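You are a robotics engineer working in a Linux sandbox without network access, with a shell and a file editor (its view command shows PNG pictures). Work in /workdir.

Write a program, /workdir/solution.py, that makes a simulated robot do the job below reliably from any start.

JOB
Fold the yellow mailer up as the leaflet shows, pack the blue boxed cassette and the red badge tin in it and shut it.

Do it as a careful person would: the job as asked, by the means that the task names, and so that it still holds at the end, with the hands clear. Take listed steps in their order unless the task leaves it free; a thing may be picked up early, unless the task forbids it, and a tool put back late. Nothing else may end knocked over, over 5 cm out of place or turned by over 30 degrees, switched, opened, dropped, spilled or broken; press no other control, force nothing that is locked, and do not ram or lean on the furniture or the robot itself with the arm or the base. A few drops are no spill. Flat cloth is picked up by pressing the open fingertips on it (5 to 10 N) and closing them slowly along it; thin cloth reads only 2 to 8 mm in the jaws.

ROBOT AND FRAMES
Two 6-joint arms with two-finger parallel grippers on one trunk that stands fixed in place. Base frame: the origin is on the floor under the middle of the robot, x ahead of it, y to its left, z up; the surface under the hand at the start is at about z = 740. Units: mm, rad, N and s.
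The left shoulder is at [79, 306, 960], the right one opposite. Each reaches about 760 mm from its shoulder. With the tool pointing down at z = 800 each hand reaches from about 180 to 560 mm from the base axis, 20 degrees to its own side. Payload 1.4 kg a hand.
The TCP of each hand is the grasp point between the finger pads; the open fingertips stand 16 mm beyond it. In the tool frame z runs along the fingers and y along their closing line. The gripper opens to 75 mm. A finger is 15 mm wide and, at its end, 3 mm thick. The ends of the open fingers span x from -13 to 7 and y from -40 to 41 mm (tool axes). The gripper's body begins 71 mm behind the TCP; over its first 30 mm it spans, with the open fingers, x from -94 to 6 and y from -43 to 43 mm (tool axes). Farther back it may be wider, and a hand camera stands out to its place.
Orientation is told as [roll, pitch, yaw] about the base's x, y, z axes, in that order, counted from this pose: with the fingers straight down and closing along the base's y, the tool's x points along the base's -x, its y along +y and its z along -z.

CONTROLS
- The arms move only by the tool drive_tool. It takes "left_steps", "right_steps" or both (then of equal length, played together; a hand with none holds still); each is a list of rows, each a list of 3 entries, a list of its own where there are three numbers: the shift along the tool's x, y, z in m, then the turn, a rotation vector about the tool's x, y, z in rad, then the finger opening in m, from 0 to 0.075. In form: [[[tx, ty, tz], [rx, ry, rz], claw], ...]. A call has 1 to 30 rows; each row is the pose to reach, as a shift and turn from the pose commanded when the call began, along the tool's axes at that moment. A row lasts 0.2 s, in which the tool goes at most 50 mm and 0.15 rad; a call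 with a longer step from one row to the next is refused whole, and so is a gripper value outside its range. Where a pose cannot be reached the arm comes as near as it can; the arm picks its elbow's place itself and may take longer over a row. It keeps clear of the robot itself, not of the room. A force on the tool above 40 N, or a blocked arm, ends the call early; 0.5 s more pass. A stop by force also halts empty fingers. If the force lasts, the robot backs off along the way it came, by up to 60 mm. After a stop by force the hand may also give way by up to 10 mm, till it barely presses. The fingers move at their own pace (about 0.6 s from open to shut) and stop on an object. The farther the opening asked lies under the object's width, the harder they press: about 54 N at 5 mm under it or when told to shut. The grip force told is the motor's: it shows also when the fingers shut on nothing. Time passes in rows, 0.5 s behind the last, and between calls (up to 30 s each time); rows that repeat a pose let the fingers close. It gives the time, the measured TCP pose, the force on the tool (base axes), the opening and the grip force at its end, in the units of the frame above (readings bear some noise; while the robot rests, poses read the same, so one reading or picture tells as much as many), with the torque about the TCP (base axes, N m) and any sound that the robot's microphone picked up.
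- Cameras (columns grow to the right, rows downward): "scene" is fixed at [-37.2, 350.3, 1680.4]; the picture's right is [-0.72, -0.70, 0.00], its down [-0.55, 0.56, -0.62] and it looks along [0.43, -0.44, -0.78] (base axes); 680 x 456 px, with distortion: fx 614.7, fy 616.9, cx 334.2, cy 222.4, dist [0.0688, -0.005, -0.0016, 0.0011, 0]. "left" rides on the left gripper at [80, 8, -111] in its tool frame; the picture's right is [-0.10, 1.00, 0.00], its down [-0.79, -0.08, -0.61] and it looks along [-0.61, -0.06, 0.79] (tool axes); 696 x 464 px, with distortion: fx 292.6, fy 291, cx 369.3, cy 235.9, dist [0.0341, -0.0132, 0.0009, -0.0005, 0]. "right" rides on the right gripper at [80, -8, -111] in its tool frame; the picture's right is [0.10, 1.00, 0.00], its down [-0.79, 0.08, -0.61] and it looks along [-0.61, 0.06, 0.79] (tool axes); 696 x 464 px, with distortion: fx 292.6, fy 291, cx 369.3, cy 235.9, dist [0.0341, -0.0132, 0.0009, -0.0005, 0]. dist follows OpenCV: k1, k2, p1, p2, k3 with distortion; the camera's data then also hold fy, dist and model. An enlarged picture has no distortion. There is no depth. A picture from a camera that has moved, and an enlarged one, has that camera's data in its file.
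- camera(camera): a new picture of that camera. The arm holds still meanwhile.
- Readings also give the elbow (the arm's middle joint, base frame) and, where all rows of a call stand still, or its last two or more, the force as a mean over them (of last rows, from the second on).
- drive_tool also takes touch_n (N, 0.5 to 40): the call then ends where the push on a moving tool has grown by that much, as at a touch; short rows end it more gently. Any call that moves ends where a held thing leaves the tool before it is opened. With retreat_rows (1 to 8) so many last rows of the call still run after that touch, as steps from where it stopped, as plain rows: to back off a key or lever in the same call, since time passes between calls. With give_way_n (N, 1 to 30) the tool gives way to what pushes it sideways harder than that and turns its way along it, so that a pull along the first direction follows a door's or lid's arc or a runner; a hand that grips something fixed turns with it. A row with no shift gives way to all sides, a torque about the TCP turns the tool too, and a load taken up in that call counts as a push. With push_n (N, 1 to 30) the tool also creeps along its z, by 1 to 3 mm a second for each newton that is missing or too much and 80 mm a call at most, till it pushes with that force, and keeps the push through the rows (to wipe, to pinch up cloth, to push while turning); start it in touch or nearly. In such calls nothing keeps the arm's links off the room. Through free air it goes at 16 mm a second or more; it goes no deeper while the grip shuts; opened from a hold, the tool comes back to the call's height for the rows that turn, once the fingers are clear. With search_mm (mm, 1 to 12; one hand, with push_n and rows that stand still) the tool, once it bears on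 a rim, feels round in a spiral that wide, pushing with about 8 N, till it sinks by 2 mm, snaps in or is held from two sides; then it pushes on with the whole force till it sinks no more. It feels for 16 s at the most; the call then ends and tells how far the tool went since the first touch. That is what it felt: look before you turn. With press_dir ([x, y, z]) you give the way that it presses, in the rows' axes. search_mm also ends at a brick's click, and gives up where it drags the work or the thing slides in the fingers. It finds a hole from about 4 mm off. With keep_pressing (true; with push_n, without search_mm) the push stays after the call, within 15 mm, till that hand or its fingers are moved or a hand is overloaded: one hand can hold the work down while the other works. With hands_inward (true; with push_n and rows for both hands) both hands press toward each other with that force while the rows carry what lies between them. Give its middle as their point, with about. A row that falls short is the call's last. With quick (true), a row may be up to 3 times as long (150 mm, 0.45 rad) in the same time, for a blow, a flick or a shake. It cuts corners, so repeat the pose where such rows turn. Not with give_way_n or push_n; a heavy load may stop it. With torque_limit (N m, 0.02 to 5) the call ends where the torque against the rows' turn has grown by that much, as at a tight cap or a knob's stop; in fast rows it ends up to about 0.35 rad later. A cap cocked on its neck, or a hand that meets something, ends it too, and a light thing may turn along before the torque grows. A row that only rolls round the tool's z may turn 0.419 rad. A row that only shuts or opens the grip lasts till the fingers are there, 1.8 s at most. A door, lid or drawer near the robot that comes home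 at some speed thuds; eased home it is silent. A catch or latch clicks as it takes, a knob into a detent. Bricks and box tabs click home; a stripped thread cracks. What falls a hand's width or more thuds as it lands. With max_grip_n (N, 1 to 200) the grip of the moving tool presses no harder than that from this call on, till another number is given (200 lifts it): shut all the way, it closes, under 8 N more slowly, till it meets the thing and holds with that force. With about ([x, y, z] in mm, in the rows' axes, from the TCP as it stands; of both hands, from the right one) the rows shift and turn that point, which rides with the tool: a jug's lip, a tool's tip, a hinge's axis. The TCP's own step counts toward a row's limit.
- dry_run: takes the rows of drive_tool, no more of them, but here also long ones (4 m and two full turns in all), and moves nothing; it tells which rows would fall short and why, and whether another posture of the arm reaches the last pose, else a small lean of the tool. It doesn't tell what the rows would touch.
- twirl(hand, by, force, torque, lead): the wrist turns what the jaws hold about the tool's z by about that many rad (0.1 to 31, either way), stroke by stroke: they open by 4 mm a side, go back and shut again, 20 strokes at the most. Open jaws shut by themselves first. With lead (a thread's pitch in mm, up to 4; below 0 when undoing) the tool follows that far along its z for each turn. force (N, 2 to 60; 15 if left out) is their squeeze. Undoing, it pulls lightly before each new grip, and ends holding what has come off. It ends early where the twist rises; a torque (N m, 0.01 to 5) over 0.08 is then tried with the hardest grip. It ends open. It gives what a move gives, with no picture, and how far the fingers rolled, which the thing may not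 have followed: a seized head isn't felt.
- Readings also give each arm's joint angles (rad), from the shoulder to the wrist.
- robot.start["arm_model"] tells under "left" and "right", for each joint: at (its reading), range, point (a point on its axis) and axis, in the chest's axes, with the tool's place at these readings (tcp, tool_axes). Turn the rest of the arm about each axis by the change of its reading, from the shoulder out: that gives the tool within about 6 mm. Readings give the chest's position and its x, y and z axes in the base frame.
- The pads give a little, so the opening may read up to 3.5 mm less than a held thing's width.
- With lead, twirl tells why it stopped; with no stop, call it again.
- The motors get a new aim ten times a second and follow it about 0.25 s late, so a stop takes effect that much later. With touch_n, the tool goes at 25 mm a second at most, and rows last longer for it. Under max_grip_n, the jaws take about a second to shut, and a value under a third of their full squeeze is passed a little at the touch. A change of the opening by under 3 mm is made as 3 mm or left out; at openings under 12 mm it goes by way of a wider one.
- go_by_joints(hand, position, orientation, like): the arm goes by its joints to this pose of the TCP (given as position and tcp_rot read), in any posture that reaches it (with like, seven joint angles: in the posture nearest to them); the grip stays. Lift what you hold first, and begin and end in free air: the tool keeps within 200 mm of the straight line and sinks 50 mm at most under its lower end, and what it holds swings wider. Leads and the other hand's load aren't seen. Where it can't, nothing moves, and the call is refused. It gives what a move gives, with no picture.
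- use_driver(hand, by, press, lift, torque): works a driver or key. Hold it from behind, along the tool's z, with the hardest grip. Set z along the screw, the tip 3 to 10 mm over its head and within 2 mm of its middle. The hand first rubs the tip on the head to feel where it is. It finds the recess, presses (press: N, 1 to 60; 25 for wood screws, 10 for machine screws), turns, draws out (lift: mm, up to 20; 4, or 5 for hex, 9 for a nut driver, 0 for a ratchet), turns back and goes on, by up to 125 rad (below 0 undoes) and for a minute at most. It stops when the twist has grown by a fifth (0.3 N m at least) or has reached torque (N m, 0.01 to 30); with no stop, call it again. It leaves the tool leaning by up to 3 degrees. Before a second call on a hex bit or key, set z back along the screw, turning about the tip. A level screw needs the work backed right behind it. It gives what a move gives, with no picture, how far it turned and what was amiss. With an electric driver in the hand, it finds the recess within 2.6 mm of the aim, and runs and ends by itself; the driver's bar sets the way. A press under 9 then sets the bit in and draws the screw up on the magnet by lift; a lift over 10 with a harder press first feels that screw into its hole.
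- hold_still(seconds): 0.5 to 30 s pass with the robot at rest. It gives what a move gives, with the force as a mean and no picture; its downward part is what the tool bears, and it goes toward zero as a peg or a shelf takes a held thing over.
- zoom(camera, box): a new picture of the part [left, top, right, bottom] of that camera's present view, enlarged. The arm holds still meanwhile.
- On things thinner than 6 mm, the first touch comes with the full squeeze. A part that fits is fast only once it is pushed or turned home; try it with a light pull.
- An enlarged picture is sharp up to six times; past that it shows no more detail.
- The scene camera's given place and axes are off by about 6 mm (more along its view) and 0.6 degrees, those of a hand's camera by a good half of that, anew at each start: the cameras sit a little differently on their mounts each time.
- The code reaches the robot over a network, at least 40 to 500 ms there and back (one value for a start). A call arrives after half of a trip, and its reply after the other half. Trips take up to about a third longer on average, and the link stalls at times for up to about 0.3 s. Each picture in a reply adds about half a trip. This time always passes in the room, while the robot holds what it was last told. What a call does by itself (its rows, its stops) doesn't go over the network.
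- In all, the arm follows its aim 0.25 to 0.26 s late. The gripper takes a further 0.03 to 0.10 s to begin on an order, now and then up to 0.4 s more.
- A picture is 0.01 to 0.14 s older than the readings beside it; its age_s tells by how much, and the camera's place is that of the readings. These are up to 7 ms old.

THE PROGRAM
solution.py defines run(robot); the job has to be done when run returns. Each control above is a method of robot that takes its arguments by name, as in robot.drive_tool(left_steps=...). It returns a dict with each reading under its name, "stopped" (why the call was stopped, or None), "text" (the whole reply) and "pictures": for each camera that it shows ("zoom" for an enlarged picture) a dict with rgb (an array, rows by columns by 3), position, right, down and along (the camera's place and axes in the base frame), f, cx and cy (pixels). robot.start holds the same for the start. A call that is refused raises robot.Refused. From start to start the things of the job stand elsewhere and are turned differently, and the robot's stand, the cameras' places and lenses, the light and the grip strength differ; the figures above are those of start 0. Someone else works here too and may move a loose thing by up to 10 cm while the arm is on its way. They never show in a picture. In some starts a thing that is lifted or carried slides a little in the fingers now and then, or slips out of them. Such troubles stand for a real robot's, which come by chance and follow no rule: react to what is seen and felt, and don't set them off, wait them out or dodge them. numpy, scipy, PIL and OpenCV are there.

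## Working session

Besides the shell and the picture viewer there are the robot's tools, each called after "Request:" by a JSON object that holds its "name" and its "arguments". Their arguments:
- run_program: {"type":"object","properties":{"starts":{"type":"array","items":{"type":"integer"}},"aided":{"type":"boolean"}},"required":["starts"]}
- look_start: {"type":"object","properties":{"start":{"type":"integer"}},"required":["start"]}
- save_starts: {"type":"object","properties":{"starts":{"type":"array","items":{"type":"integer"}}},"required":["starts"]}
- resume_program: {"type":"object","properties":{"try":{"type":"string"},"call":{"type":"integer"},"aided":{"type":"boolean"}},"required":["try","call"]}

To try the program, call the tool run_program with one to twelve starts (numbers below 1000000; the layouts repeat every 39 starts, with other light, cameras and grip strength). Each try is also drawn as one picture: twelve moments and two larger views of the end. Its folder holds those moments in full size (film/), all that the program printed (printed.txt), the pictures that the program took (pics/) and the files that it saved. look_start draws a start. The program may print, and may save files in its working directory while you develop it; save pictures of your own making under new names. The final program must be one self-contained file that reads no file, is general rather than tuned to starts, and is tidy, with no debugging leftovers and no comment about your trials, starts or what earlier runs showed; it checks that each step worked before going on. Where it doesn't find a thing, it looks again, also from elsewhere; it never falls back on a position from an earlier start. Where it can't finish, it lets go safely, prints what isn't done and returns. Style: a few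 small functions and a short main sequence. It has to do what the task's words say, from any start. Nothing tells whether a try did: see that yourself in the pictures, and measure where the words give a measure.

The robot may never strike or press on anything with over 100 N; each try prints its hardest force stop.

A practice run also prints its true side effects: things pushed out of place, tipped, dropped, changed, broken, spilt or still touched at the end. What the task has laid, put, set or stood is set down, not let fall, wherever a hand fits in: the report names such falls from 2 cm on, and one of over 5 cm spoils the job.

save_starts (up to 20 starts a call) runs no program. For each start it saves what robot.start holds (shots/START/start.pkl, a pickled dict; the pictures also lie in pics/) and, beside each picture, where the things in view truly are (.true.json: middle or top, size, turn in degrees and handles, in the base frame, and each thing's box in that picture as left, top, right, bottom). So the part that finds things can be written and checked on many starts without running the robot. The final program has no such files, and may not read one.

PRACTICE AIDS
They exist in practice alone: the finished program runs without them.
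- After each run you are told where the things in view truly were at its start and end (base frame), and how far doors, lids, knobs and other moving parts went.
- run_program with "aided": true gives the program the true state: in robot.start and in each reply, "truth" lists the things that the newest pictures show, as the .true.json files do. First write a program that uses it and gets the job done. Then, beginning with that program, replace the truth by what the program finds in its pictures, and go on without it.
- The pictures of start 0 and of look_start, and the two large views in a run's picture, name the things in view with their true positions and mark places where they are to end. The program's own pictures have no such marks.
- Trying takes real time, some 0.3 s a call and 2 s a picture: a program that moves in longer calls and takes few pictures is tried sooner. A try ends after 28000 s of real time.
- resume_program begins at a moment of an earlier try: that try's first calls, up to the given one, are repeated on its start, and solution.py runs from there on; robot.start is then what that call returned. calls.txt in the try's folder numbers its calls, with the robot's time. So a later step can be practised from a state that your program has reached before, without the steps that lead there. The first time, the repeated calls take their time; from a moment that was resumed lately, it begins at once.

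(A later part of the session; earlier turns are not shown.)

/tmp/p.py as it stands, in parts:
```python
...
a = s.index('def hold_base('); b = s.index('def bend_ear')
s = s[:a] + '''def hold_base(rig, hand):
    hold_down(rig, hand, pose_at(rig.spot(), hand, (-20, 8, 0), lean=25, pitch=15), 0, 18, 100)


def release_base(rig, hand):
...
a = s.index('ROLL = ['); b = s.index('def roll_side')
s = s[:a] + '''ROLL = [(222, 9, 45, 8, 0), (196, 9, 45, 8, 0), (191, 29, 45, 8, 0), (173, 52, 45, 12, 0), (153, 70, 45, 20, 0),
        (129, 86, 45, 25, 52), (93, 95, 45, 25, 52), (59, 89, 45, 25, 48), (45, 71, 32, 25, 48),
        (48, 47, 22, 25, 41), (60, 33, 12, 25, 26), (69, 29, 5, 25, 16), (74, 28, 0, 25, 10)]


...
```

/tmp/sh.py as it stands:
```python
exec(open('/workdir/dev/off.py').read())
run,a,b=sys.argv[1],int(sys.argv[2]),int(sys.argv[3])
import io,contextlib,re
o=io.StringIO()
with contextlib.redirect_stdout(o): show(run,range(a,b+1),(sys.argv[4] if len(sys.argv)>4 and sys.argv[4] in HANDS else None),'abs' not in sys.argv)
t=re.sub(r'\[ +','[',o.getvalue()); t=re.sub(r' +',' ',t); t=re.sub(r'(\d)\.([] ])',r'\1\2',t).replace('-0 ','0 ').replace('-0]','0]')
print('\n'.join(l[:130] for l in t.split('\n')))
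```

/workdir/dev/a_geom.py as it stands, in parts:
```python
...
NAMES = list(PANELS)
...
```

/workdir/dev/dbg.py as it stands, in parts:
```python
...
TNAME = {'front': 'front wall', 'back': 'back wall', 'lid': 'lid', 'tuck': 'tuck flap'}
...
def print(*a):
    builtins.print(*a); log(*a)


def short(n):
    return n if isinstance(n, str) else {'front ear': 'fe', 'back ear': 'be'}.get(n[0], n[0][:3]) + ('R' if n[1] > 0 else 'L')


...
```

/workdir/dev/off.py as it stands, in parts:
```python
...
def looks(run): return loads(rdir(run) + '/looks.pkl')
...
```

```bash
cd /workdir; cat > /tmp/rl.sh <<'E'
#!/bin/bash
# rl.sh run starts... : first attempt of rolls
r=$1; shift
for s in "$@"; do echo "== $s"; /workdir/lg $r:$s "${FROM:-rolling the right}" 300 | awk -v N=${N:-1} '/STEP moving the box/{exit} /PROBLEM/{print substr($0,1,130); if (++n>=N) exit} /nipped|over|ironed|squeezed|bent|pressed|raised|FORCE/ && !/PROBLEM/' | sed -E 's/^ ?\[([0-9]+)\] /\1 /; s/tips \[([-0-9]+ [-0-9]+ [-0-9]+) [^]]*\]/\1/; s/ (fe|be)L=[0-9]+//g; s/gap [0-9.]+ //; s/ (top|inn)R=[0-9]+ (top|inn)R=[0-9]+ outL/ outL/' | cut -c1-130; done
E
chmod +x /tmp/rl.sh; /tmp/rl.sh 063 0 4 6 8 9 12 13 17 2 7
```

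```text
== 0
428 nipped l 2 82 6 lead [-6 -9 -12] F [-7 9 18] front=85 back=86
436 over r -15 -71 78 lead [3 2 0] F [5 -9 -1] feR=106 beR=107 outR=92 topR=13 innR=47
439 ironed r -8 -32 47 lead [-4 -22 22] F [-2 -8 29] feR=105 beR=106 outR=92 topR=82 innR=26
444 raised r 8 -94 42 lead [-9 15 5] F [4 -12 -1] feR=119 beR=120 outR=92 outL=10
446 bent r 10 -102 14 lead [-12 21 7] F [1 -8 5] feR=119 beR=120 outR=92 topR=47 innR=31
449 row 15 (right hand): FORCE 42 N | 
449 PROBLEM stopped in row 15 (right hand): the force on the tool passed roll_side:1199 < roll_right:1248 t=854.6
== 4
380 nipped l 6 77 8 lead [-14 2 -14] F [-8 5 18] front=93 back=93
388 over r -13 -71 78 lead [1 2 -0] F [-1 -3 4] front=87 outR=90 topR=5
391 ironed r -14 -36 47 lead [2 -18 21] F [-3 -16 28] front=87 outR=91 topR=99
396 raised r 14 -89 46 lead [-16 10 1] F [2 -9 -2] front=85 back=86 feR=109 beR=123 outR=92 topR=58 outL=6
398 bent r 11 -93 19 lead [-13 13 1] F [-2 -11 10] front=85 back=86 feR=112 beR=127 outR=92 topR=58
399 row 24 (right hand): FORCE 49 N | 
403 squeezed r -4 -85 1 lead [2 0 -3] F [-2 -1 11] front=82 back=84 outR=73 topR=58 innR=39
410 pressed 0 r -5 -88 9 lead [3 10 62] F [-2 -4 11] front=82 back=84 outR=52 topR=66 innR=38
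416 pressed 0 r -33 -89 7 lead [4 9 64] F [-0 -5 10] front=82 back=84 topR=72 innR=38
424 pressed 0 r 15 -96 13 lead [4 18 57] F [0 -4 5] front=81 back=83 outR=14 topR=86 innR=38
426 PROBLEM the tabs do not click into their slots press_home:1226 < roll_side:1206 < roll_right:1248 t=730.0
== 6
368 nipped l 6 79 9 lead [-13 -2 -14] F [-3 1 17] front=93 back=93
376 over r -13 -70 79 lead [1 1 -1] F [-1 -3 2] front=87 outR=90 topR=2
379 ironed r -16 -36 48 lead [4 -18 20] F [-0 -13 29] front=87 beR=97 outR=91 topR=98
384 raised r 15 -92 45 lead [-17 14 2] F [3 -9 -3] front=87 feR=105 beR=104 outR=91 topR=58
386 bent r 16 -93 23 lead [-18 13 -2] F [-2 -12 11] front=87 feR=108 beR=108 outR=91 topR=58
387 row 26 (right hand): FORCE 42 N | 
393 squeezed r -2 -86 1 lead [-0 2 -3] F [-2 0 16] front=84 back=86 outR=84 topR=58 innR=40
401 pressed 0 r 0 -94 16 lead [1 13 55] F [-0 -3 4] front=83 back=86 outR=6 topR=82 innR=40
409 pressed 0 r -28 -83 8 lead [2 2 62] F [-6 -1 18] front=83 back=85 outR=0 topR=104 innR=80
417 pressed 0 r 21 -84 8 lead [1 2 62] F [-7 -0 20] front=82 back=83 outR=-0 topR=105 innR=78
419 PROBLEM the tabs do not click into their slots press_home:1226 < roll_side:1206 < roll_right:1248 t=726.0
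== 8
386 nipped l 4 80 7 lead [-10 -1 -12] F [-2 0 17] front=90 back=93
394 over r -14 -71 78 lead [1 2 0] F [1 -6 -0] front=87 back=86 beR=93 outR=91 topR=8 innR=46
397 ironed r -16 -35 46 lead [4 -19 22] F [-0 -10 29] front=87 back=87 beR=94 outR=91 topR=98
402 raised r 12 -92 44 lead [-14 14 3] F [4 -10 -2] front=85 back=86 feR=107 beR=115 outR=92 topR=58 outL=9
404 bent r 8 -96 15 lead [-10 15 5] F [-2 -12 9] front=85 back=86 feR=108 beR=115 outR=92 topR=58
405 row 17 (right hand): FORCE 44 N | 
409 squeezed r -5 -86 -0 lead [2 1 -2] F [-2 -0 10] front=83 back=83 outR=70 topR=58 innR=40
416 pressed 0 r -7 -85 6 lead [4 5 65] F [-1 -2 6] front=83 back=83 outR=53 topR=61 innR=40
424 pressed 0 r -32 -83 5 lead [4 2 66] F [0 -1 6] front=83 back=83 outR=53 topR=59 innR=40
432 pressed 0 r 15 -90 8 lead [6 9 63] F [-1 -3 8] front=83 back=83 topR=66 innR=40
434 PROBLEM the tabs do not click into their slots press_home:1226 < roll_side:1206 < roll_right:1248 t=857.8
== 9
364 nipped l 5 79 7 lead [-10 1 -17] F [-7 3 17] front=92 back=93 feR=96
372 over r -15 -70 80 lead [2 1 -2] F [-0 -2 4] front=88 feR=95 outR=90 topR=3 innR=33
375 ironed r -19 -36 46 lead [6 -18 22] F [-1 -17 28] front=88 feR=96 beR=97 outR=91 topR=99 innR=30
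380 raised r 8 -88 46 lead [-10 10 1] F [0 -9 -3] front=88 feR=104 beR=104 outR=91 outL=6
382 bent r 3 -90 18 lead [-5 11 2] F [-6 -10 10] front=88 feR=104 beR=104 outR=91 topR=58 innR=31
383 row 22 (right hand): FORCE 50 N | 
387 squeezed r -5 -86 -1 lead [2 1 -1] F [-6 -2 14] front=84 back=86 feR=96 outR=71 topR=58 innR=31
393 pressed 0 r -10 -96 9 lead [5 15 61] F [-1 -4 7] front=84 back=85 feR=96 outR=28 topR=78 innR=30
400 pressed 0 r -37 -94 10 lead [6 12 60] F [-0 -3 4] front=84 back=85 feR=96 outR=13 topR=69 innR=30
408 pressed 0 r 15 -80 11 lead [4 -1 60] F [-2 -1 7] front=84 back=85 feR=97 beR=97 outR=-0 topR=120 innR=55
410 PROBLEM the tabs do not click into their slots press_home:1226 < roll_side:1206 < roll_right:1248 t=795.7
== 12
385 nipped l 4 79 5 lead [-14 -1 -9] F [-4 -0 18] front=93 back=93
393 over r -14 -70 80 lead [2 1 -2] F [-5 -2 5] front=88 back=88 outR=90 topR=10
396 ironed r -14 -37 46 lead [2 -17 22] F [-3 -16 30] front=88 back=87 beR=94 outR=91 topR=99 innR=20
401 raised r 18 -89 50 lead [-20 11 -3] F [3 -11 -1] front=88 back=86 feR=110 beR=102 outR=91 outL=13
403 bent r 9 -100 13 lead [-12 19 8] F [-0 -14 9] front=88 back=86 feR=110 beR=102 outR=91 topR=58 innR=24
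404 row 17 (right hand): FORCE 46 N | 
408 squeezed r -4 -85 1 lead [2 0 -3] F [-3 -2 11] front=86 back=84 outR=72 topR=58 innR=24
414 pressed 0 r -6 -88 8 lead [2 9 62] F [-1 -4 9] front=86 back=84 outR=51 topR=66 innR=24
422 pressed 0 r -31 -83 17 lead [0 0 0] F [-2 -2 6] front=86 back=84 outR=51 topR=61 innR=24
423 PROBLEM it found no way there; nothing moved _answer:53 < rebase:772 < press_home:1222 < roll_side:1206 < roll_right:1248 t=
== 13
379 nipped l -1 78 5 lead [0 1 -13] F [-2 1 17] front=92 back=92 feR=96
387 over r -14 -69 78 lead [2 -0 0] F [4 -5 -2] front=88 back=86 feR=96 outR=91 topR=10 innR=52
390 ironed r -15 -37 46 lead [2 -17 22] F [-2 -12 31] front=88 back=87 beR=94 outR=91 topR=98
395 raised r 13 -92 45 lead [-15 14 2] F [2 -11 -3] front=87 back=86 feR=114 beR=103 outR=91 topR=58 outL=6
397 bent r 10 -95 17 lead [-12 14 3] F [-3 -12 11] front=87 back=85 feR=116 beR=103 outR=91 topR=58
398 row 17 (right hand): FORCE 46 N | 
402 squeezed r -3 -86 0 lead [1 2 -2] F [-3 -1 10] front=84 back=82 feR=96 outR=70 topR=57 innR=41
408 pressed 0 r -5 -89 5 lead [2 7 65] F [-1 0 4] front=84 back=82 feR=96 outR=53 topR=58 innR=41
415 pressed 0 r -30 -88 5 lead [2 6 65] F [0 2 4] front=84 back=82 feR=96 outR=52 topR=58 innR=41
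424 pressed 0 r 19 -90 6 lead [2 9 65] F [-1 -1 6] front=84 back=82 feR=96 outR=53 topR=61 innR=41
426 PROBLEM the tabs do not click into their slots press_home:1226 < roll_side:1206 < roll_right:1248 t=758.8
== 17
441 nipped l 8 79 6 lead [-14 0 -14] F [-2 -1 17] front=93 back=93
451 over r -10 -67 87 lead [-3 -2 -9] F [-0 -2 4] front=87 outR=88 topR=2 innR=46
454 ironed r -12 -36 47 lead [-0 -18 21] F [-3 -18 30] front=88 back=88 feR=95 beR=95 outR=91 topR=99
459 raised r 19 -90 48 lead [-21 11 -1] F [4 -9 -1] front=87 back=86 feR=109 beR=106 outR=91 topR=58 outL=8
461 bent r 12 -93 19 lead [-15 14 2] F [-2 -13 10] front=87 back=86 feR=110 beR=106 outR=91 topR=58
462 row 22 (right hand): FORCE 45 N | 
466 squeezed r -3 -87 0 lead [1 3 -2] F [-2 -2 9] front=84 back=85 outR=83 topR=58 innR=43
472 pressed 0 r -8 -105 15 lead [5 23 55] F [0 -7 4] front=84 back=85 outR=12 topR=94 innR=43
479 pressed 0 r -33 -87 11 lead [5 5 60] F [-1 -2 6] front=84 back=85 outR=-0 topR=101 innR=76
487 pressed 0 r 17 -82 8 lead [2 -1 61] F [-1 0 10] front=84 back=85 outR=-0 topR=100 innR=83
489 PROBLEM the tabs do not click into their slots press_home:1226 < roll_side:1206 < roll_right:1248 t=810.7
== 2
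406 nipped l 7 67 7 lead [-15 10 -15] F [-7 2 16] front=93 back=93 lid=-24
416 over r -9 -68 84 lead [-3 -1 -6] F [-0 -2 4] outR=90 topR=4 innR=29
419 ironed r -10 -36 48 lead [-2 -18 20] F [-0 -16 28] feR=97 beR=98 winR=-4 outR=91 topR=98 innR=35
424 raised r -0 -77 48 lead [-2 -1 -2] F [0 -1 -4] back=87 outR=84 topR=57
426 bent r -1 -76 26 lead [-1 -3 -7] F [-0 -1 8] back=87 outR=87 topR=71 innR=50
431 squeezed r -2 -78 2 lead [0 -7 -4] F [-4 3 13] back=87 feR=90 outR=90 topR=77 innR=103
437 pressed 2 r -3 -74 63 lead [2 1 8] F [-5 -3 24] back=87 feR=90 outR=90 topR=84 innR=95
457 over l -15 69 82 lead [2 -0 -4] F [-3 4 6] outL=90 topL=3 innL=27
460 ironed l -16 33 45 lead [3 21 23] F [-1 17 29] outL=91 topL=99 innL=25
465 raised l 0 48 77 lead [-3 3 -3] F [1 2 -5] outL=83 topL=61 innL=25
467 bent l -1 48 55 lead [-2 4 -8] F [-3 2 8] outL=84 topL=76 innL=45
473 squeezed l -1 71 5 lead [-2 5 -7] F [-0 -4 17] outL=90 topL=71 innL=110
480 pressed 2 l -0 76 65 lead [0 -3 6] F [-4 4 22] outL=90 topL=85 innL=95
== 7
464 nipped l 4 79 8 lead [-10 -3 -13] F [-4 2 18] front=93 back=93
472 over r -13 -70 81 lead [1 1 -3] F [-0 -2 4] front=88 back=87 outR=84 topR=3
475 ironed r -19 -38 46 lead [7 -16 22] F [-0 -14 30] front=88 back=88 outR=91 topR=99 innR=33
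480 raised r 0 -76 49 lead [-2 -2 -3] F [4 -1 -3] front=88 back=88 outR=82 topR=58 innR=32
482 bent r -1 -75 27 lead [-1 -4 -8] F [-4 -2 10] front=88 back=88 outR=82 topR=68 innR=51
488 squeezed r -0 -80 3 lead [-2 -5 -5] F [-3 2 12] feR=90 beR=90 outR=90 topR=80 innR=100
496 pressed 2 r -1 -76 63 lead [2 3 7] F [-7 -3 25] feR=90 outR=90 topR=81 innR=99
517 over l -14 70 81 lead [1 -1 -3] F [-5 3 5] outL=83 topL=4 innL=52
520 ironed l -15 35 47 lead [3 19 21] F [-1 12 29] outL=91 topL=99 innL=46
525 raised l -0 50 73 lead [-2 1 0] F [0 2 -4] outL=86 topL=58 innL=47
527 bent l -2 51 52 lead [-0 1 -5] F [-0 0 6] outL=85 topL=68 innL=62
532 squeezed l 1 72 6 lead [-3 4 -8] F [-1 -2 14] outL=90 topL=74 innL=106
539 pressed 2 l 1 78 65 lead [2 -3 4] F [-4 1 23] outL=90 topL=86 innL=94
```

```bash
cd /workdir && for s in 11 14; do ./lg 063:$s "making room" 170 | head -5;  ./lg 063:$s "rolling the right" 190 | head -36; echo; done
```

```text
[9] STEP making room t=14.6
[12] seek cassette 0.97 upright (([487.1, 342.6]), ([0])) ([484.0, 333.0, 783.0], -92.0, 90)
[15] seek tin 0.83 flat (([472.5, -333.2]), ([0])) ([458.0, -343.0, 749.0], 165.0, 0)
[18] seek tin 0.86 flat (([478.3, -335 ]), ([0])) ([458.0, -343.0, 749.0], 165.0, 0)
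[21] seek tin 0.87 flat (([478.1, -336.5]), ([0])) ([458.0, -343.0, 749.0], 165.0, 0)
[399] STEP rolling the right wall t=707.5
[414] nipped l tips [4 80 5 4 83 5] lead [-7 -1 -12] F [-1 -0 18] gap 2.6 front=92 back=92 feL=90
[415] look r [85] 0s box [421 -60 -89] err [13 10 2] front 93/92 back 91/92 feL 89/90
[424] over r tips [-9 -66 84 -9 -66 84] lead [-3 -3 -7] F [-2 -2 4] gap 0.0 outR=90 topR=6 innR=45
[427] ironed r tips [-14 -38 43 -14 -38 43] lead [1 -16 25] F [-1 -17 31] gap 0.0 front=88 feR=95 beR=96 outR=91 topR=99
[432] raised r tips [14 -89 47 13 -62 72] lead [-16 11 -0] F [2 -11 0] gap 38.0 front=87 beR=102 outR=91 topR=58 feL=94 outL=10
[434] bent r tips [6 -96 15 7 -67 39] lead [-9 16 6] F [-4 -13 10] gap 37.7 front=87 beR=103 outR=91 topR=58 feL=94
 [435] row 20 (right hand): FORCE 47 N | 
[439] squeezed r tips [-5 -86 0 -5 -77 0] lead [3 1 -2] F [-2 -0 9] gap 8.6 front=86 back=85 outR=71 topR=58 innR=40 feL=122 beL=114
[446] pressed 0 r tips [-12 -88 6 -12 -88 6] lead [8 8 65] F [-1 -2 8] gap 0.0 front=85 back=85 outR=50 topR=64 innR=40 feL=122 beL=114
[453] pressed 0 r tips [-38 -86 5 -38 -86 5] lead [7 5 65] F [-0 -1 4] gap 0.0 front=85 back=85 outR=50 topR=58 innR=40 feL=122 beL=114
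[460] pressed 0 r tips [9 -100 11 9 -100 11] lead [7 19 59] F [-1 -4 6] gap 0.0 front=85 back=84 outR=16 topR=80 innR=40 feL=123 beL=116
[462] PROBLEM the tabs do not click into their slots press_home:1226 < roll_side:1206 < roll_right:1248 t=835.8
[471] look lr [87] 0s box [420 -22 -96] err [13 9 1] front 85/85 back 84 outR 33/32 topR 43/58! innR 55/40! feL 96/96
[486] nipped l tips [0 80 5 0 82 5] lead [-1 -1 -12] F [-5 2 18] gap 2.6 front=93 back=93 innR=40 feL=90
[487] look r [81] 0s box [417 -18 -95] err [9 11 2] front 94/93 back 91/93 innR 53/40! feL 88/90
[494] over r tips [-15 -69 79 -15 -69 79] lead [3 0 -1] F [0 -2 3] gap 0.0 front=87 outR=52 topR=60 innR=43
 [495] row 26 (right hand): FORCE 42 N | 
[496] ironed r tips [-14 -38 58 -14 -38 58] lead [0 0 0] F [-4 -7 10] gap 0.0 feR=164 beR=95 outR=68 topR=55 innR=62
[501] over r tips [-15 -69 79 -15 -69 79] lead [2 0 -1] F [-3 -1 4] gap 0.0 front=87 beR=93 outR=50 topR=60 innR=43
[504] ironed r tips [-20 -31 49 -20 -31 49] lead [7 -23 19] F [-4 -5 30] gap 0.0 feR=168 beR=168 outR=68 innR=73
[509] raised r tips [-0 -78 47 -0 -51 74] lead [-2 -0 -1] F [-1 -2 -4] gap 38.0 front=87 beR=100 outR=86 topR=58 innR=43
[511] bent r tips [-1 -76 25 -2 -49 53] lead [-1 -3 -6] F [-1 -2 10] gap 38.7 front=89 feR=108 beR=100 outR=87 topR=58 innR=63
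[516] squeezed r tips [-4 -85 3 -4 -75 3] lead [2 -0 -5] F [-6 -2 16] gap 9.4 front=89 feR=90 outR=90 topR=78 innR=103 feL=93
 [518] | heard: click, click
[524] pressed 2 r tips [-4 -81 64 -4 -81 64] lead [0 3 6] F [-8 -4 24] gap 0.0 front=89 feR=90 outR=90 topR=88 innR=92 feL=93
[529] look r [79, 22] 0s box [424 -17 -96] err [10 12 2]
[532] STEP rolling the left wall t=984.5
[538] look l [89] 0s box [424 -20 -96] err [9 8 2]
 [542] row 2 (left hand): FORCE 45 N | 
[542] PROBLEM stopped in row 2 (left hand): the force on the tool passed i settle:747 < lift_strip:1161 < roll_side:1187 < roll_left:1256 t=1000.5
[551] look lr [85] 0s box [429 -18 -96] err [14 10 2]
[558] look l [89] 0s box [428 -19 -96] err [13 11 2]
 [560] row 4 (left hand): FORCE 40 N | 
[560] PROBLEM stopped in row 4 (left hand): the force on the tool passed i lift_strip:1160 < roll_side:1187 < roll_left:1256 t=1028.6
[569] look lr [85] 0s box [430 -19 -96] err [14 10 2]

[9] STEP making room t=13.0
[12] seek cassette 0.94 upright (([457.2, 256.6]), ([1])) ([457.0, 252.0, 783.0], -89.0, 90)
[15] seek tin 0.85 flat (([478.7, -384.8]), ([0])) ([470.0, -392.0, 749.0], -168.0, 0)
[18] seek tin 0.87 flat (([481.8, -387.2]), ([0])) ([470.0, -392.0, 749.0], -168.0, 0)
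[21] seek tin 0.87 flat (([481.8, -388.4]), ([0])) ([470.0, -392.0, 749.0], -168.0, 0)
[366] STEP rolling the right wall t=626.2
[383] nipped l tips [3 79 7 3 82 7] lead [-7 1 -13] F [-2 1 17] gap 2.7 front=93 back=93 feR=95
[384] look r [86] 0s box [391 -149 -91] err [6 6 0] front 93/93 back 92/93
 [391] row 1 (left hand): FORCE 40 N | 
[393] over r tips [-15 -71 74 -15 -71 74] lead [3 2 4] F [3 -5 -1] gap 0.0 front=88 back=87 feR=95 outR=90 topR=1 innR=29 feL=102 beL=100
[396] ironed r tips [-16 -24 57 -16 -24 57] lead [4 -30 11] F [-2 -2 30] gap 0.0 front=85 back=87 feR=109 beR=127 outR=92 topR=79 innR=23 feL=133 beL=129
[401] raised r tips [-0 -74 49 -1 -48 77] lead [-2 -3 -3] F [4 -2 -3] gap 38.1 front=85 back=86 feR=96 outR=62 topR=62 innR=26 feL=133 beL=129
[403] bent r tips [-0 -70 32 -1 -45 61] lead [-1 -9 -13] F [-3 -4 12] gap 38.4 front=85 back=86 feR=116 beR=113 outR=62 topR=79 innR=35 feL=133 beL=129
 [406] row 14 (right hand): FORCE 46 N | 
[406] PROBLEM stopped in row 14 (right hand): the force on the tool passed roll_side:1199 < roll_right:1248 t=713.8
[415] look lr [15, 13, 87] 1s box [411 -78 -89] err [3 6 0] front 84/83 back 85/85 outR 53 topR 25/46! innR 41/20! feL 95/96
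[429] nipped l tips [-0 80 7 -0 82 7] lead [0 -1 -13] F [-4 1 16] gap 2.4 front=93 back=93 feR=96 feL=90
[430] look r [86] 0s box [413 -77 -89] err [4 9 1] front 92/93 back 91/93 feL 89/90
[437] over r tips [-13 -70 79 -13 -70 79] lead [1 1 -1] F [-1 -2 4] gap 0.0 front=88 feR=96 outR=77 topR=54 innR=22
[440] ironed r tips [-16 -37 47 -16 -37 47] lead [4 -17 21] F [-2 -14 29] gap 0.0 feR=102 beR=100 outR=91 topR=98 innR=10
[445] raised r tips [14 -90 46 14 -62 72] lead [-16 11 0] F [3 -9 -3] gap 37.8 front=87 back=86 feR=112 beR=106 outR=91 topR=57 innR=20 feL=102 beL=103 outL=7
[447] bent r tips [12 -93 20 12 -65 45] lead [-14 13 1] F [-2 -13 11] gap 37.8 front=87 back=86 feR=112 beR=106 outR=91 topR=57 innR=20 feL=96 beL=96
 [448] row 29 (right hand): FORCE 45 N | 
[452] squeezed r tips [-4 -86 0 -4 -77 0] lead [2 1 -2] F [-2 -1 10] gap 9.0 front=84 back=84 feR=96 outR=70 topR=56 innR=20 feL=135 beL=121
[457] pressed 0 r tips [-9 -88 6 -9 -88 6] lead [4 7 65] F [-1 -2 9] gap 0.0 front=84 back=83 feR=96 outR=47 topR=69 innR=20 feL=136 beL=121
[463] pressed 0 r tips [-36 -89 6 -36 -89 6] lead [6 8 65] F [-0 -2 7] gap 0.0 front=84 back=83 feR=96 outR=39 topR=74 innR=20 feL=135 beL=121
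[470] pressed 0 r tips [13 -96 11 13 -96 11] lead [5 15 59] F [0 -4 4] gap 0.0 front=83 back=83 feR=96 outR=2 topR=90 innR=21 feL=135 beL=121
[472] PROBLEM the tabs do not click into their slots press_home:1226 < roll_side:1206 < roll_right:1248 t=843.6
[481] look lr [85] 2s box [412 -39 -90] err [3 5 1] front 84/83 back 82 outR 31/26 topR 0/56! innR 74/20! feL 95/96
[497] nipped l tips [2 79 4 2 81 4] lead [-2 1 -12] F [-6 2 18] gap 2.4 front=93 back=93 feR=96 innR=20 feL=90
[498] look r [80, 20] 0s box [416 -39 -91] err [1 8 1] front 93/93 back 92/93 innR 76/20! feL 89/90
 [503] row 1 (left hand): FORCE 40 N | 
[505] over r tips [-14 -71 75 -14 -71 75] lead [2 2 3] F [0 -3 3] gap 0.0 front=88 back=87 outR=69 topR=68 innR=22 feL=97 beL=97
[508] ironed r tips [-18 -31 50 -18 -31 50] lead [5 -23 18] F [1 -2 25] gap 0.0 front=87 feR=96 beR=127 outR=82 topR=68 innR=45 feL=97 beL=97
[513] raised r tips [-0 -76 48 -0 -49 76] lead [-2 -2 -3] F [-0 -1 -4] gap 38.4 front=86 outR=80 topR=63 innR=21 feL=105 beL=105
[515] bent r tips [-1 -72 29 -2 -45 58] lead [-1 -7 -10] F [-4 -5 12] gap 39.6 front=88 feR=106 outR=83 topR=73 innR=40 feL=107 beL=105
[521] squeezed r tips [-6 -83 3 -6 -75 3] lead [3 -2 -5] F [-2 -0 18] gap 8.4 front=89 back=87 beR=90 outR=90 topR=72 innR=108 feL=94
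 [527] | heard: click, click
[528] pressed 2 r tips [-6 -80 63 -6 -80 63] lead [2 3 7] F [-6 -2 22] gap 0.0 front=89 back=87 outR=90 topR=87 innR=94 feL=94
[533] look r [89] 0s box [429 -35 -91] err [2 8 1]
[536] STEP rolling the left wall t=969.8
```

```bash
cd /workdir && for s in 7 2; do ./lg 063:$s "packing the cassette" 210 | grep -v -E "seek|grasped|stood" | head -44; echo; done
```

```text
[562] STEP packing the cassette t=1006.8
[569] closer cassette 0.95 (([540.2, 444.4]), ([0.1])) ([552.0, 429.0, 783.0], -91.0, 90)
[586] packed? cassette 0.82 flat (([401.7, -5.8]), ([-0.7])) ([398.0, -3.0, 751.0], -91.0, 180)
[589] look l [89] 0s box [390 1 -92] err [4 10 1] topR 91/82! innR 91/97!
[589] STEP packing the tin t=1056.4
[595] closer tin 0.87 (([477.8, -399.1]), ([0])) ([468.0, -413.0, 749.0], -177.0, 0)
[611] packed? tin 0.93 flat (([394.4, 2.7]), ([0])) ([396.0, -13.0, 769.0], -139.0, 0)
[614] look r [81] 0s box [388 7 -89] err [0 9 1] topR 91/82! innR 91/97!
[614] STEP moving the box to the middle t=1096.2
[614] STEP bending the left wing t=1096.2
[619] look l [76, 9] 0s box [390 7 -89] err [3 9 1] topR 91/82! innR 91/98!
[625] twisted l tips [66 68 115 66 73 116] lead [-1 1 -2] F [-3 6 -0] gap 5.3 topR=83 innR=98 winL=93 topL=86
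[628] look l [88] 0s box [394 6 -89] err [6 8 1] topR 91/83! innR 91/98! winL 45/50
[637] squeezed l tips [63 37 115 77 37 108] lead [2 -1 1] F [1 2 2] gap 15.6 topR=83 innR=98 winL=162 topL=86
[640] look l [90] 0s box [391 4 -90] err [1 6 1] topR 91/83! innR 91/98! winL 101/97
[644] STEP bending the right wing t=1164.1
[649] look r [79, 14] 0s box [390 5 -91] err [2 9 1] topR 91/83!
[655] twisted r tips [66 -73 114 66 -68 114] lead [-1 -1 -0] F [-3 -4 0] gap 5.5 winR=94 topR=83 innR=96 topL=86 innL=94
[658] look r [77, 76, 13, 13] 1s box [393 5 -90] err [3 9 2] winR 104/52! topR 91/83!
[662] STEP shutting the lid t=1201.9
[665] look lr [79, 79] 1s box [393 5 -90] err [4 9 2] winR 92/52! topR 91/83!
[669] look l [86] 0s box [391 5 -91] err [5 8 2] winR 91/52! topR 91/83!
[695] cupped l tips [-31 -15 74 12 -16 95] lead [-27 -6 -25] F [-4 4 27] gap 48.0 lid=25 tuck=86 winR=49 topR=86 topL=86
[697] low l tips [-40 -21 76 29 -20 88] lead [-38 2 -18] F [-2 3 21] gap 70.3 lid=26 tuck=93 winR=47 topR=86 topL=86
[699] shut l tips [-47 -22 83 23 -22 92] lead [-31 4 -24] F [1 1 16] gap 70.3 tuck=93 winR=46 topR=86 topL=86
[705] look lr [29, 23, 66, 67] 6s box [346 12 -94] err [2 9 1] lid -0 tuck 117 winR 91/46!
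[705] PROBLEM the lid springs open shut_lid:1555 t=1265.6
[712] look lr [70, 70] 1s box [349 10 -94] err [5 7 1] winR 91/46!
[715] look lr [71, 71] 1s box [349 10 -94] err [5 7 1] winR 91/46!
[720] look l [80, 7] 0s box [346 11 -95] err [5 7 1] winR 91/46!
[746] cupped l tips [-39 -18 70 4 -19 84] lead [1 -1 0] F [2 -2 -0] gap 45.1 lid=-5 tuck=53 winR=45 topR=86 topL=86
[748] low l tips [-69 -24 66 1 -24 69] lead [-9 6 -4] F [-4 5 2] gap 69.6 lid=-6 winR=32 topR=86 topL=86
[750] shut l tips [-74 -21 41 -5 -21 42] lead [-3 3 22] F [-2 3 14] gap 69.1 lid=-13 winR=16 topR=86 topL=86
[756] look lr [76, 76, 76, 76] 10s box [356 19 -89] err [4 7 1] lid -2 tuck 54/53 winR 92/32!
[756] PROBLEM the lid springs open shut_lid:1555 t=1342.0
[763] look lr [77, 77] 1s box [356 20 -89] err [4 8 1] winR 91/32!
[766] look lr [76, 76] 1s box [356 20 -89] err [4 8 1] winR 92/32!
[771] look l [76, 10] 0s box [353 21 -90] err [5 8 1] winR 92/32!
[797] cupped l tips [-44 -20 67 -1 -20 83] lead [-9 9 -7] F [2 -4 5] gap 45.4 lid=72 tuck=126 winR=-12 topR=95 innR=85 topL=86
[799] low l tips [-64 -21 67 7 -21 72] lead [-14 3 -6] F [-3 4 6] gap 70.3 lid=83 tuck=96 winR=-22 topR=95 innR=85 topL=86
[801] shut l tips [-66 -21 65 4 -21 69] lead [-12 3 -3] F [-0 2 15] gap 70.1 lid=89 tuck=91 winR=-27 topR=95 innR=85 topL=86
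[807] look lr [70, 70, 70, 70] 8s box [348 22 -90] err [4 8 2] lid 83 tuck 86 winR 92/-21! innR 91/85!
[812] home l tips [-33 1 62 -33 1 62] lead [5 -1 24] F [1 4 19] gap 0.0 lid=91 winR=-57 topR=95 topL=86
[818] look lr [70, 70] 3s box [348 21 -90] err [4 7 2] lid 86 winR 92/-27! innR 91/85!

[502] STEP packing the cassette t=980.7
[508] closer cassette 0.95 (([447.4, 390.9]), ([0.5])) ([451.0, 380.0, 783.0], -90.0, 90)
[525] packed? cassette 0.97 flat (([397.1, -3.9]), ([0.2])) ([393.0, -3.0, 751.0], -90.0, 180)
[528] look l [93] 0s box [385 4 -89] err [5 8 1]
[528] STEP packing the tin t=1030.1
[534] closer tin 0.9 (([404.9, -402.6]), ([0])) ([401.0, -412.0, 749.0], 153.0, 0)
[548] packed? tin 0.94 flat (([388.5, 8 ]), ([0])) ([390.0, -3.0, 769.0], -167.0, 0)
[551] look r [83] 0s box [379 3 -89] err [-1 7 1]
[551] STEP moving the box to the middle t=1069.1
[551] STEP bending the left wing t=1069.1
[556] look l [73, 75] 0s box [383 4 -89] err [2 7 1]
[562] twisted l tips [72 49 128 70 61 128] lead [-8 17 -14] F [-4 12 18] gap 12.2 tuck=67 topR=95 innR=86 winL=78 topL=85 innL=95
[565] look l [91] 0s box [393 1 -91] err [7 7 1] winL 43/43
[573] squeezed l tips [59 39 114 74 39 108] lead [-0 -2 3] F [2 1 -2] gap 16.2 lid=-9 topR=94 topL=85
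[576] look l [80] 0s box [386 2 -89] err [3 5 0] lid -10/-13 winL 95/43!
[580] STEP bending the right wing t=1138.0
[586] look r [74, 13] 0s box [384 4 -88] err [1 7 2] winL 99/43!
[592] twisted r tips [51 -75 116 52 -69 116] lead [-1 1 -1] F [-1 -5 1] gap 6.2 lid=-19 tuck=66 winR=91
[595] look r [73, 71, 14, 16] 1s box [389 4 -89] err [6 7 1] lid -16/-18 winR 96/51! winL 97/43!
[599] STEP shutting the lid t=1178.1
[602] look lr [75, 75] 1s box [386 3 -89] winR 88
[607] look l [75, 73] 0s box [383 5 -90] err [4 7 1] winR 87/51! winL 97/43!
[633] cupped l tips [-20 -24 72 20 -23 94] lead [-41 16 -29] F [3 3 15] gap 45.9 lid=32 tuck=130 winR=31 winL=19
[635] low l tips [-45 -24 76 25 -23 87] lead [-33 6 -17] F [-3 4 21] gap 70.3 lid=23 tuck=78 winR=40 winL=33
[637] shut l tips [-46 -24 78 24 -24 89] lead [-32 6 -19] F [-2 2 14] gap 70.3 lid=21 tuck=78 winR=40 winL=33
[644] look lr [10, 11, 68, 68] 5s box [358 38 -77] err [2 9 1] lid -2/-4 tuck 73/76 winR 88/40! winL 97/33!
[644] PROBLEM the lid springs open shut_lid:1555 t=1244.4
[651] look lr [67, 67] 1s box [357 37 -76] err [1 8 2] winR 88/40! winL 97/33!
[654] look lr [70, 70] 1s box [358 36 -76] err [2 7 2] winR 88/40! winL 97/33!
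[655] PROBLEM the right hand cannot reach [454 -26 773] readings_for:679 < back_up:1481 < tuck_in:1513 < lower_lid:1533 < shut_lid:1553 t=1263.0
[663] look lr [67, 67] 1s box [355 36 -76] err [-1 7 2] winR 88/40! winL 97/33!
[666] look lr [70, 69] 1s box [357 36 -76] err [1 7 2] winR 88/40! winL 97/33!
[667] PROBLEM the right hand cannot reach [454 -26 773] readings_for:679 < back_up:1481 < tuck_in:1513 < lower_lid:1533 < shut_lid:1553 t=1279.7
[675] look lr [67, 67] 1s box [355 36 -76] err [-1 7 2] winR 88/40! winL 97/33!
[678] look lr [70, 69] 1s box [358 36 -76] err [2 7 2] winR 89/40! winL 98/33!
[679] PROBLEM the right hand cannot reach [455 -26 773] readings_for:679 < back_up:1481 < tuck_in:1513 < lower_lid:1533 < shut_lid:1553 t=1296.4
[687] look lr [68, 68] 1s box [355 36 -76] err [-1 7 2] winR 89/40! winL 98/33!
[690] look lr [68, 71] 1s box [357 35 -76] err [1 6 2] winR 90/40! winL 98/33!
[691] PROBLEM the right hand cannot reach [454 -26 773] readings_for:679 < back_up:1481 < tuck_in:1513 < lower_lid:1533 < shut_lid:1553 t=1313.0
Stopped: the right hand cannot reach [454 -26 773]. Not done: shutting the lid
```

```bash
cd /workdir && grep -h "left hand): FORCE" runs/062_*/log.txt | wc -l; grep "hand): FORCE" runs/062_*/log.txt | cut -c1-90 | head -20; python3 - <<'E'
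import cv2,numpy as np
ims=[cv2.imread(f'/workdir/runs/{r}/fit{n:04d}.jpg')[:, :696] for r,n in (('063_start7',628),('063_start7',658),('063_start2',556),('063_start2',576))]
cv2.imwrite('/tmp/a.png',np.vstack([np.hstack(ims[:2]),np.hstack(ims[2:])]))
E
```

```text
2
runs/062_start0/log.txt:   [441] row 5 (right hand): FORCE 43 N  | 
runs/062_start0/log.txt:   [484] row 18 (right hand): FORCE 44 N  | 
runs/062_start0/log.txt:   [495] row 10 (right hand): FORCE 46 N  | 
runs/062_start0/log.txt:   [542] row 6 (right hand): FORCE 47 N  | 
runs/062_start0/log.txt:   [576] row 18 (right hand): FORCE 45 N  | 
runs/062_start0/log.txt:   [603] row 5 (right hand): FORCE 47 N  | 
runs/062_start10/log.txt:   [346] row 22 (right hand): FORCE 44 N  | 
runs/062_start13/log.txt:   [415] row 9 (right hand): FORCE 43 N  | 
runs/062_start13/log.txt:   [552] row 3 (right hand): FORCE 44 N  | 
runs/062_start13/log.txt:   [563] row 11 (right hand): FORCE 50 N  | 
runs/062_start13/log.txt:   [669] row 3 (right hand): FORCE 43 N  | 
runs/062_start13/log.txt:   [680] row 11 (right hand): FORCE 48 N  | 
runs/062_start15/log.txt:   [449] row 20 (right hand): FORCE 45 N  | 
runs/062_start17/log.txt:   [533] row 16 (right hand): FORCE 49 N  | 
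runs/062_start19/log.txt:   [122] row 7 (right hand): FORCE 40 N  | 
runs/062_start4/log.txt:   [166] row 4 (right hand): FORCE 40 N  | 
runs/062_start7/log.txt:   [465] row 7 (left hand): FORCE 40 N  | 
runs/062_start7/log.txt:   [485] row 7 (left hand): FORCE 40 N  | 
runs/062_start7/log.txt:   [585] row 20 (right hand): FORCE 45 N  | 
```

View /tmp/a.png

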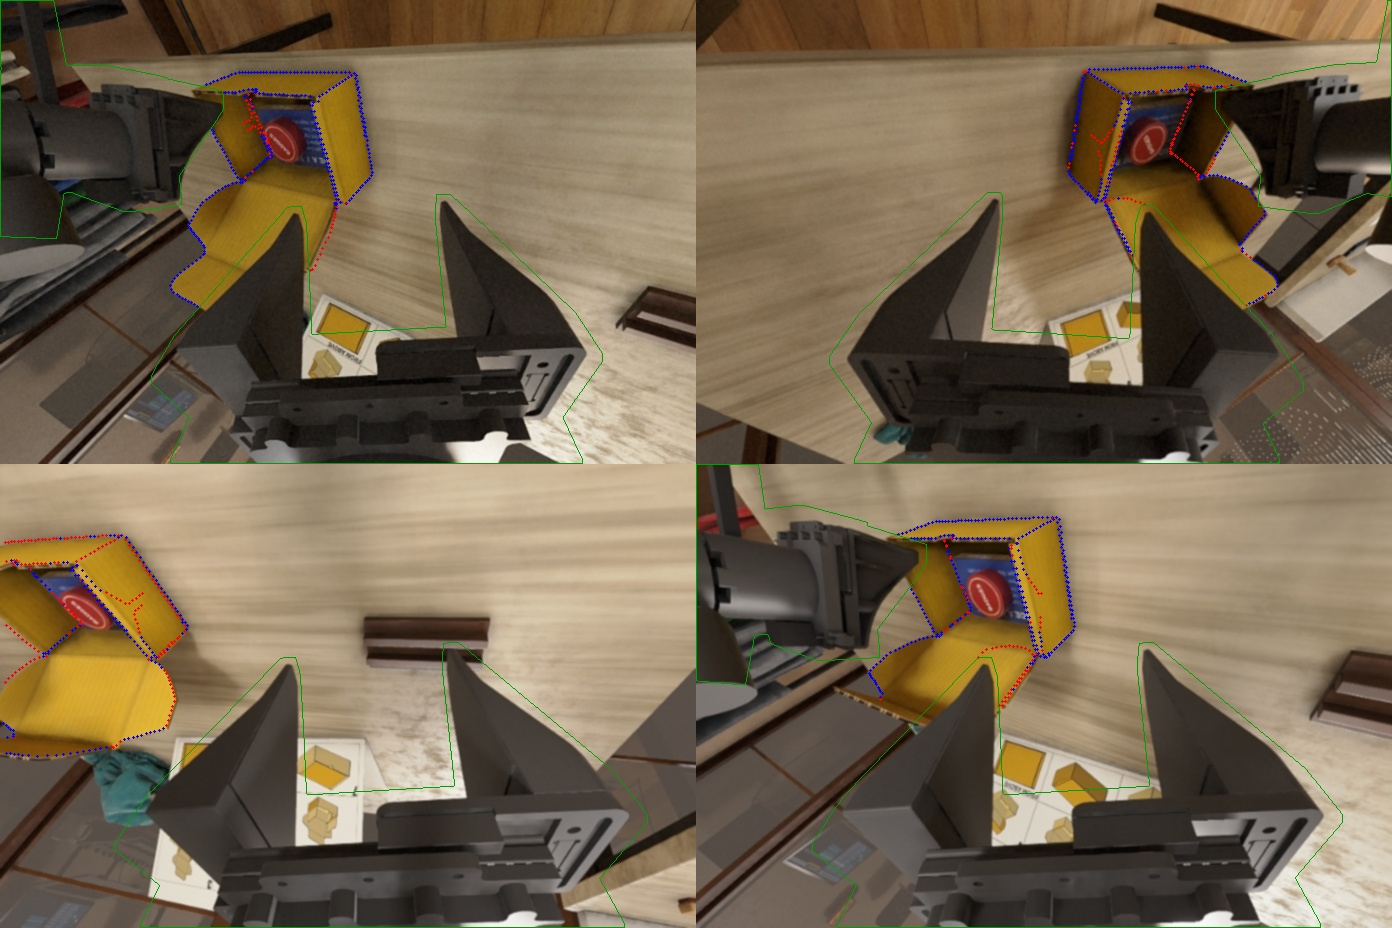

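```bash
cd /workdir && python3 /tmp/sh.py 063:2 552 573 left; python3 /tmp/sh.py 063:7 620 625 left; cat > /tmp/e3.py <<'E'
exec(open('/workdir/dev/off.py').read())
run=sys.argv[1]
for n,before,args,x,ok in looks(run):
    if int(sys.argv[2])<=n<=int(sys.argv[3]):
        seen={}
        for a in args: seen.update(a[1].get('truth',{}))
        print(n,' '.join(f'{short(k)}={x[2+NAMES.index(k)]:.0f}/'+(f'{seen[TNAME[k]]["now"]:.0f}' if TNAME[k] in seen else '?') for k in ('back','lid','tuck',('wing',-1),('wing',1))))
E
python3 /tmp/e3.py 063:2 480 600
```

```text
552 l tips [-40 331 177 -39 404 163] lead [-1 0 -1] [1 0 0] F [1 0 0] 
553 l tips [-40 331 177 -39 404 163] lead [-1 0 -1] [1 0 0] F [1 1 -1] 
554 l tips [-40 331 177 -39 404 163] lead [-1 0 -1] [0 0 0] F [0 0 0] 
555 l tips [-40 331 177 -39 404 163] lead [-1 0 -1] [0 0 0] F [0 -1 -1] 10 
557 l tips [51 160 117 94 177 96] lead [3 -4 2] [-1 -2 -1] F [-5 -1 2] 
558 l tips [53 88 118 98 95 99] lead [0 -2 0] [-1 1 0] F [-7 -1 2] 
559 l tips [73 89 110 78 90 108] lead [1 -3 -1] [-1 0 0] F [-7 0 2] 
561 l tips [72 49 128 70 61 128] lead [-8 17 -14] [4 2 3] F [-4 12 18] 
563 l tips [20 130 136 44 166 124] lead [-3 0 -1] [0 0 -1] F [5 -3 -2] 
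564 l tips [-34 149 176 -31 214 140] lead [-6 -1 2] [-1 3 1] F [-6 -1 -1] 
566 l tips [53 156 116 85 168 100] lead [3 -2 2] [-1 -2 -1] F [-6 -2 2] 
567 l tips [69 115 110 91 120 101] lead [-1 -1 1] [-1 1 0] F [-8 -3 1] 
568 l tips [53 52 118 94 53 101] lead [-3 -3 2] [-1 1 -1] F [-8 1 1] 
569 l tips [50 49 117 91 49 100] lead [-3 -2 3] [-1 1 0] F [-6 -1 0] 
570 l tips [50 50 119 91 50 101] lead [-3 -2 4] [-1 1 0] F [-5 -1 -2] 
571 l tips [59 40 114 74 40 107] lead [0 -2 4] [-1 0 0] F [1 2 -3] 

620 l tips [51 161 118 93 178 95] lead [5 -5 1] [-2 -2 -1] F [-7 -1 1] 
621 l tips [58 87 118 102 95 96] lead [-2 -2 0] [-1 1 0] F [-8 -1 1] 
622 l tips [75 87 109 81 88 106] lead [0 -1 0] [-1 0 0] F [2 1 1] 
624 l tips [66 68 115 66 73 116] lead [-1 1 -2] [0 0 1] F [-3 6 0] 

485 back=90/89 lid=-24/-23 tuck=73/? winL=1/-1 winR=1/-0
494 back=90/89 lid=-23/-23 tuck=73/? winL=1/-1 winR=1/-0
502 back=90/? lid=-23/? tuck=73/? winL=0/-1 winR=1/-0
528 back=90/89 lid=-23/-23 tuck=73/72 winL=0/-1 winR=1/?
551 back=89/89 lid=-24/-24 tuck=70/69 winL=-0/? winR=1/-0
556 back=89/89 lid=-24/-23 tuck=71/? winL=-0/? winR=1/-0
565 back=89/89 lid=-24/-24 tuck=70/? winL=43/43 winR=1/-0
576 back=89/91 lid=-10/-13 tuck=70/? winL=95/43 winR=1/-0
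586 back=89/91 lid=-11/-13 tuck=70/? winL=99/43 winR=1/-0
595 back=89/90 lid=-16/-18 tuck=66/? winL=97/43 winR=96/51
```

```bash
cd /workdir && ./lg 063:2 "lifting the ends" 200 | sed '/turning in the left/,$d'; for s in 0 2 4 6 7 8 9 11 12 13 14 17; do echo -n "$s: "; ./lg 063:$s "raising the back" 300 | grep -m1 -E "look lr.*back" | sed 's/.*err//' ; done; grep -c PROBLEM runs/063*/log.txt | tr '\n' ' '; for s in 0 2 4 6 7 8 9 11 12 13 14 17; do ./lg 063:$s . 200 | sed '/rolling the right/,$d' | grep -E "PROBLEM|FORCE|leant" | sed "s/^/$s /"; done
```

```text
[99] STEP lifting the ends t=154.0
[105] look r [87] 0s box [315 -113 -84] err [3 6 1]
[109] turn -26.6 at [158.7 55.4 -1.4]
[118] look r [94] 0s box [311 -108 -95] err [7 4 0]
[123] look r [93] 0s box [325 -111 -94] err [5 5 1]
[126] turn -52.3 at [109.1 114.3 -1.4]
[136] look r [96] 0s box [323 -65 -129] err [6 7 -0]
[140] look r [94] 0s box [338 -85 -130] err [6 7 0]
[144] turn -50.4 at [-71.6 253.2 -1.4]
[154] look r [8, 92] 0s box [351 -78 -150] err [10 4 0]
[160] turn -30.0 at [-72 247.5 -1.4]
[169] look r [94] 0s box [365 -71 194] err [12 5 -0]
[172] turn -13.7 at [-72 247.4 -1.4]
[180] look r [89] 0s box [374 -69 184] err [11 5 -1]
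[185] look r [90] 0s box [365 -67 186] err [3 5 1]
[195] look r [94] 0s box [363 -60 186] err [2 4 1] front 13/14
[198] look r [94] 0s box [364 -58 186] err [3 6 1]
[208] look r [89] 0s box [362 -54 185] err [2 6 1] front 32/33
[211] look r [85] 0s box [362 -54 185] err [2 6 1]
[222] look r [85] 0s box [368 -61 182] err [-2 5 1] tuck 16/16
[225] look r [91] 0s box [369 -62 182] err [-1 4 1]
[235] look r [89] 0s box [359 -66 184] err [1 5 0] tuck 34/35
[235] STEP raising the back wall t=365.5
[240] look r [91] 0s box [360 -70 184] err [3 7 0]
[250] bent r tips [-30 -12 26 -30 -12 26] lead [1 -1 -2] F [-2 -1 2] gap 0.0 lid=20
[256] look lr [40, 92] 1s box [361 -73 185] err [4 6 1] back 3/3 lid 11/11 tuck 54/56 beR -0/1 beL 1/0
[261] look r [90] 0s box [359 -78 185] err [2 7 1]
 [267] row 15 (right hand): FORCE 40 N | 
[267] PROBLEM stopped in row 15 (right hand): the force on the tool passed push:1021 < bend_wall:1036 < set_crease:1060 < raise_wall:1068 t=451.6
[276] look lr [62, 63] 1s box [357 -55 184] err [3 4 1] front 38/32! lid 13/22! tuck 55/72!
[283] look r [71, 70] 1s box [357 -58 183] err [3 7 -0] lid 14/22! tuck 55/72!
 [291] | the left forearm leant on something, up to 5 N
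 [294] | the left forearm leant on something, up to 6 N
[295] bent r tips [-27 -1 32 -27 -1 32] lead [9 8 4] F [-3 -9 5] gap 0.0 front=32 back=151 lid=-56 tuck=67 beR=-46 beL=-46
 [296] | the left forearm leant on something, up to 6 N
[301] look lr [93] 0s box [355 -53 183] err [2 8 1] front 33/32 back 87/88 lid -15/-15 tuck 72/72 beR -15/-25! beL -25/-25
[301] STEP raising the front wall t=527.6
[307] look l [89] 0s box [354 -53 183] err [1 8 1] beR -16/-25!
[317] bent l tips [-35 13 26 -35 13 26] lead [21 -12 5] F [-6 12 6] gap 0.0 front=147 feR=-28 beR=-25 feL=-28
[324] look lr [91] 0s box [356 -59 183] err [2 5 1] front 90/88 feR -15/-13 beR -16/-25! feL -14/-13
[324] STEP turning the mailer t=581.1
[334] look lr [92] 0s box [381 -52 -91] err [1 7 1] back 80 beR -25/-25
0:  [5 -0 0] back 84/84 lid -29/-30 tuck 18/20 beR -15/-23! beL -22/-23
2:  [4 6 1] back 3/3 lid 11/11 tuck 54/56 beR -0/1 beL 1/0
4:  [3 -5 -1] back 86/87 lid -29/-30 tuck 19/20 beR -15/-28! beL -27/-28
6:  [2 1 -1] back 90/90 lid -28/-27 tuck 24/23 beR -15/-33! beL -32/-33
7:  [6 11 1] back 87/87 lid -24/-26 tuck 25/28 beR -15/-25! beL -25/-25
8:  [7 9 2] back 85/86 lid -30/-31 beR -15/-25! beL -25/-25
9:  [15 -5 -0] back 86/87 lid -28/-30 tuck 20/21 beR -15/-29! beL -28/-29
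11:  [18 11 2] back 88/88 lid -25/-26 tuck 18/20 beR -15/-29! beL -29/-29
12:  [-6 4 0] back 86/87 lid -25/-26 tuck 18/19 beR -15/-26! beL -25/-26
13:  [2 10 1] back 85/85 lid -26/-26 tuck 18/19 beR -15/-23! beL -23/-23
14:  [7 7 1] back 86/87 lid -28/-28 tuck 25/24 beR -15/-27! beL -26/-27
17:  [11 7 1] back 87/88 lid -27/-28 tuck 22/22 beR -15/-29! beL -29/-29
runs/063_start0/log.txt:5 runs/063_start11/log.txt:7 runs/063_start12/log.txt:5 runs/063_start13/log.txt:5 runs/063_start14/log.txt:7 runs/063_start17/log.txt:5 runs/063_start2/log.txt:6 runs/063_start4/log.txt:6 runs/063_start6/log.txt:6 runs/063_start7/log.txt:2 runs/063_start8/log.txt:5 runs/063_start9/log.txt:5 0  [301] | the left forearm leant on something, up to 4 N
2  [267] row 15 (right hand): FORCE 40 N | 
2 [267] PROBLEM stopped in row 15 (right hand): the force on the tool passed push:1021 < bend_wall:1036 < set_crease:1060 < raise_wall:1068 t=451.6
2  [291] | the left forearm leant on something, up to 5 N
2  [294] | the left forearm leant on something, up to 6 N
2  [296] | the left forearm leant on something, up to 6 N
4 [96] PROBLEM the mailer does not look as it should survey:808 < pinch_up:985 < lift_flaps:997 t=127.1
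6 [82] PROBLEM the mailer does not look as it should survey:808 < pinch_up:985 < lift_flaps:997 t=112.0
7  [347] | the left forearm leant on something, up to 4 N
8  [271] | the left forearm leant on something, up to 7 N
8  [274] | the left forearm leant on something, up to 5 N
11 [43] PROBLEM the right hand cannot reach [551 -407 838] readings_for:679 < park_tin:1340 < make_room:1615 t=59.8
14  [268] | the left forearm leant on something, up to 5 N
```

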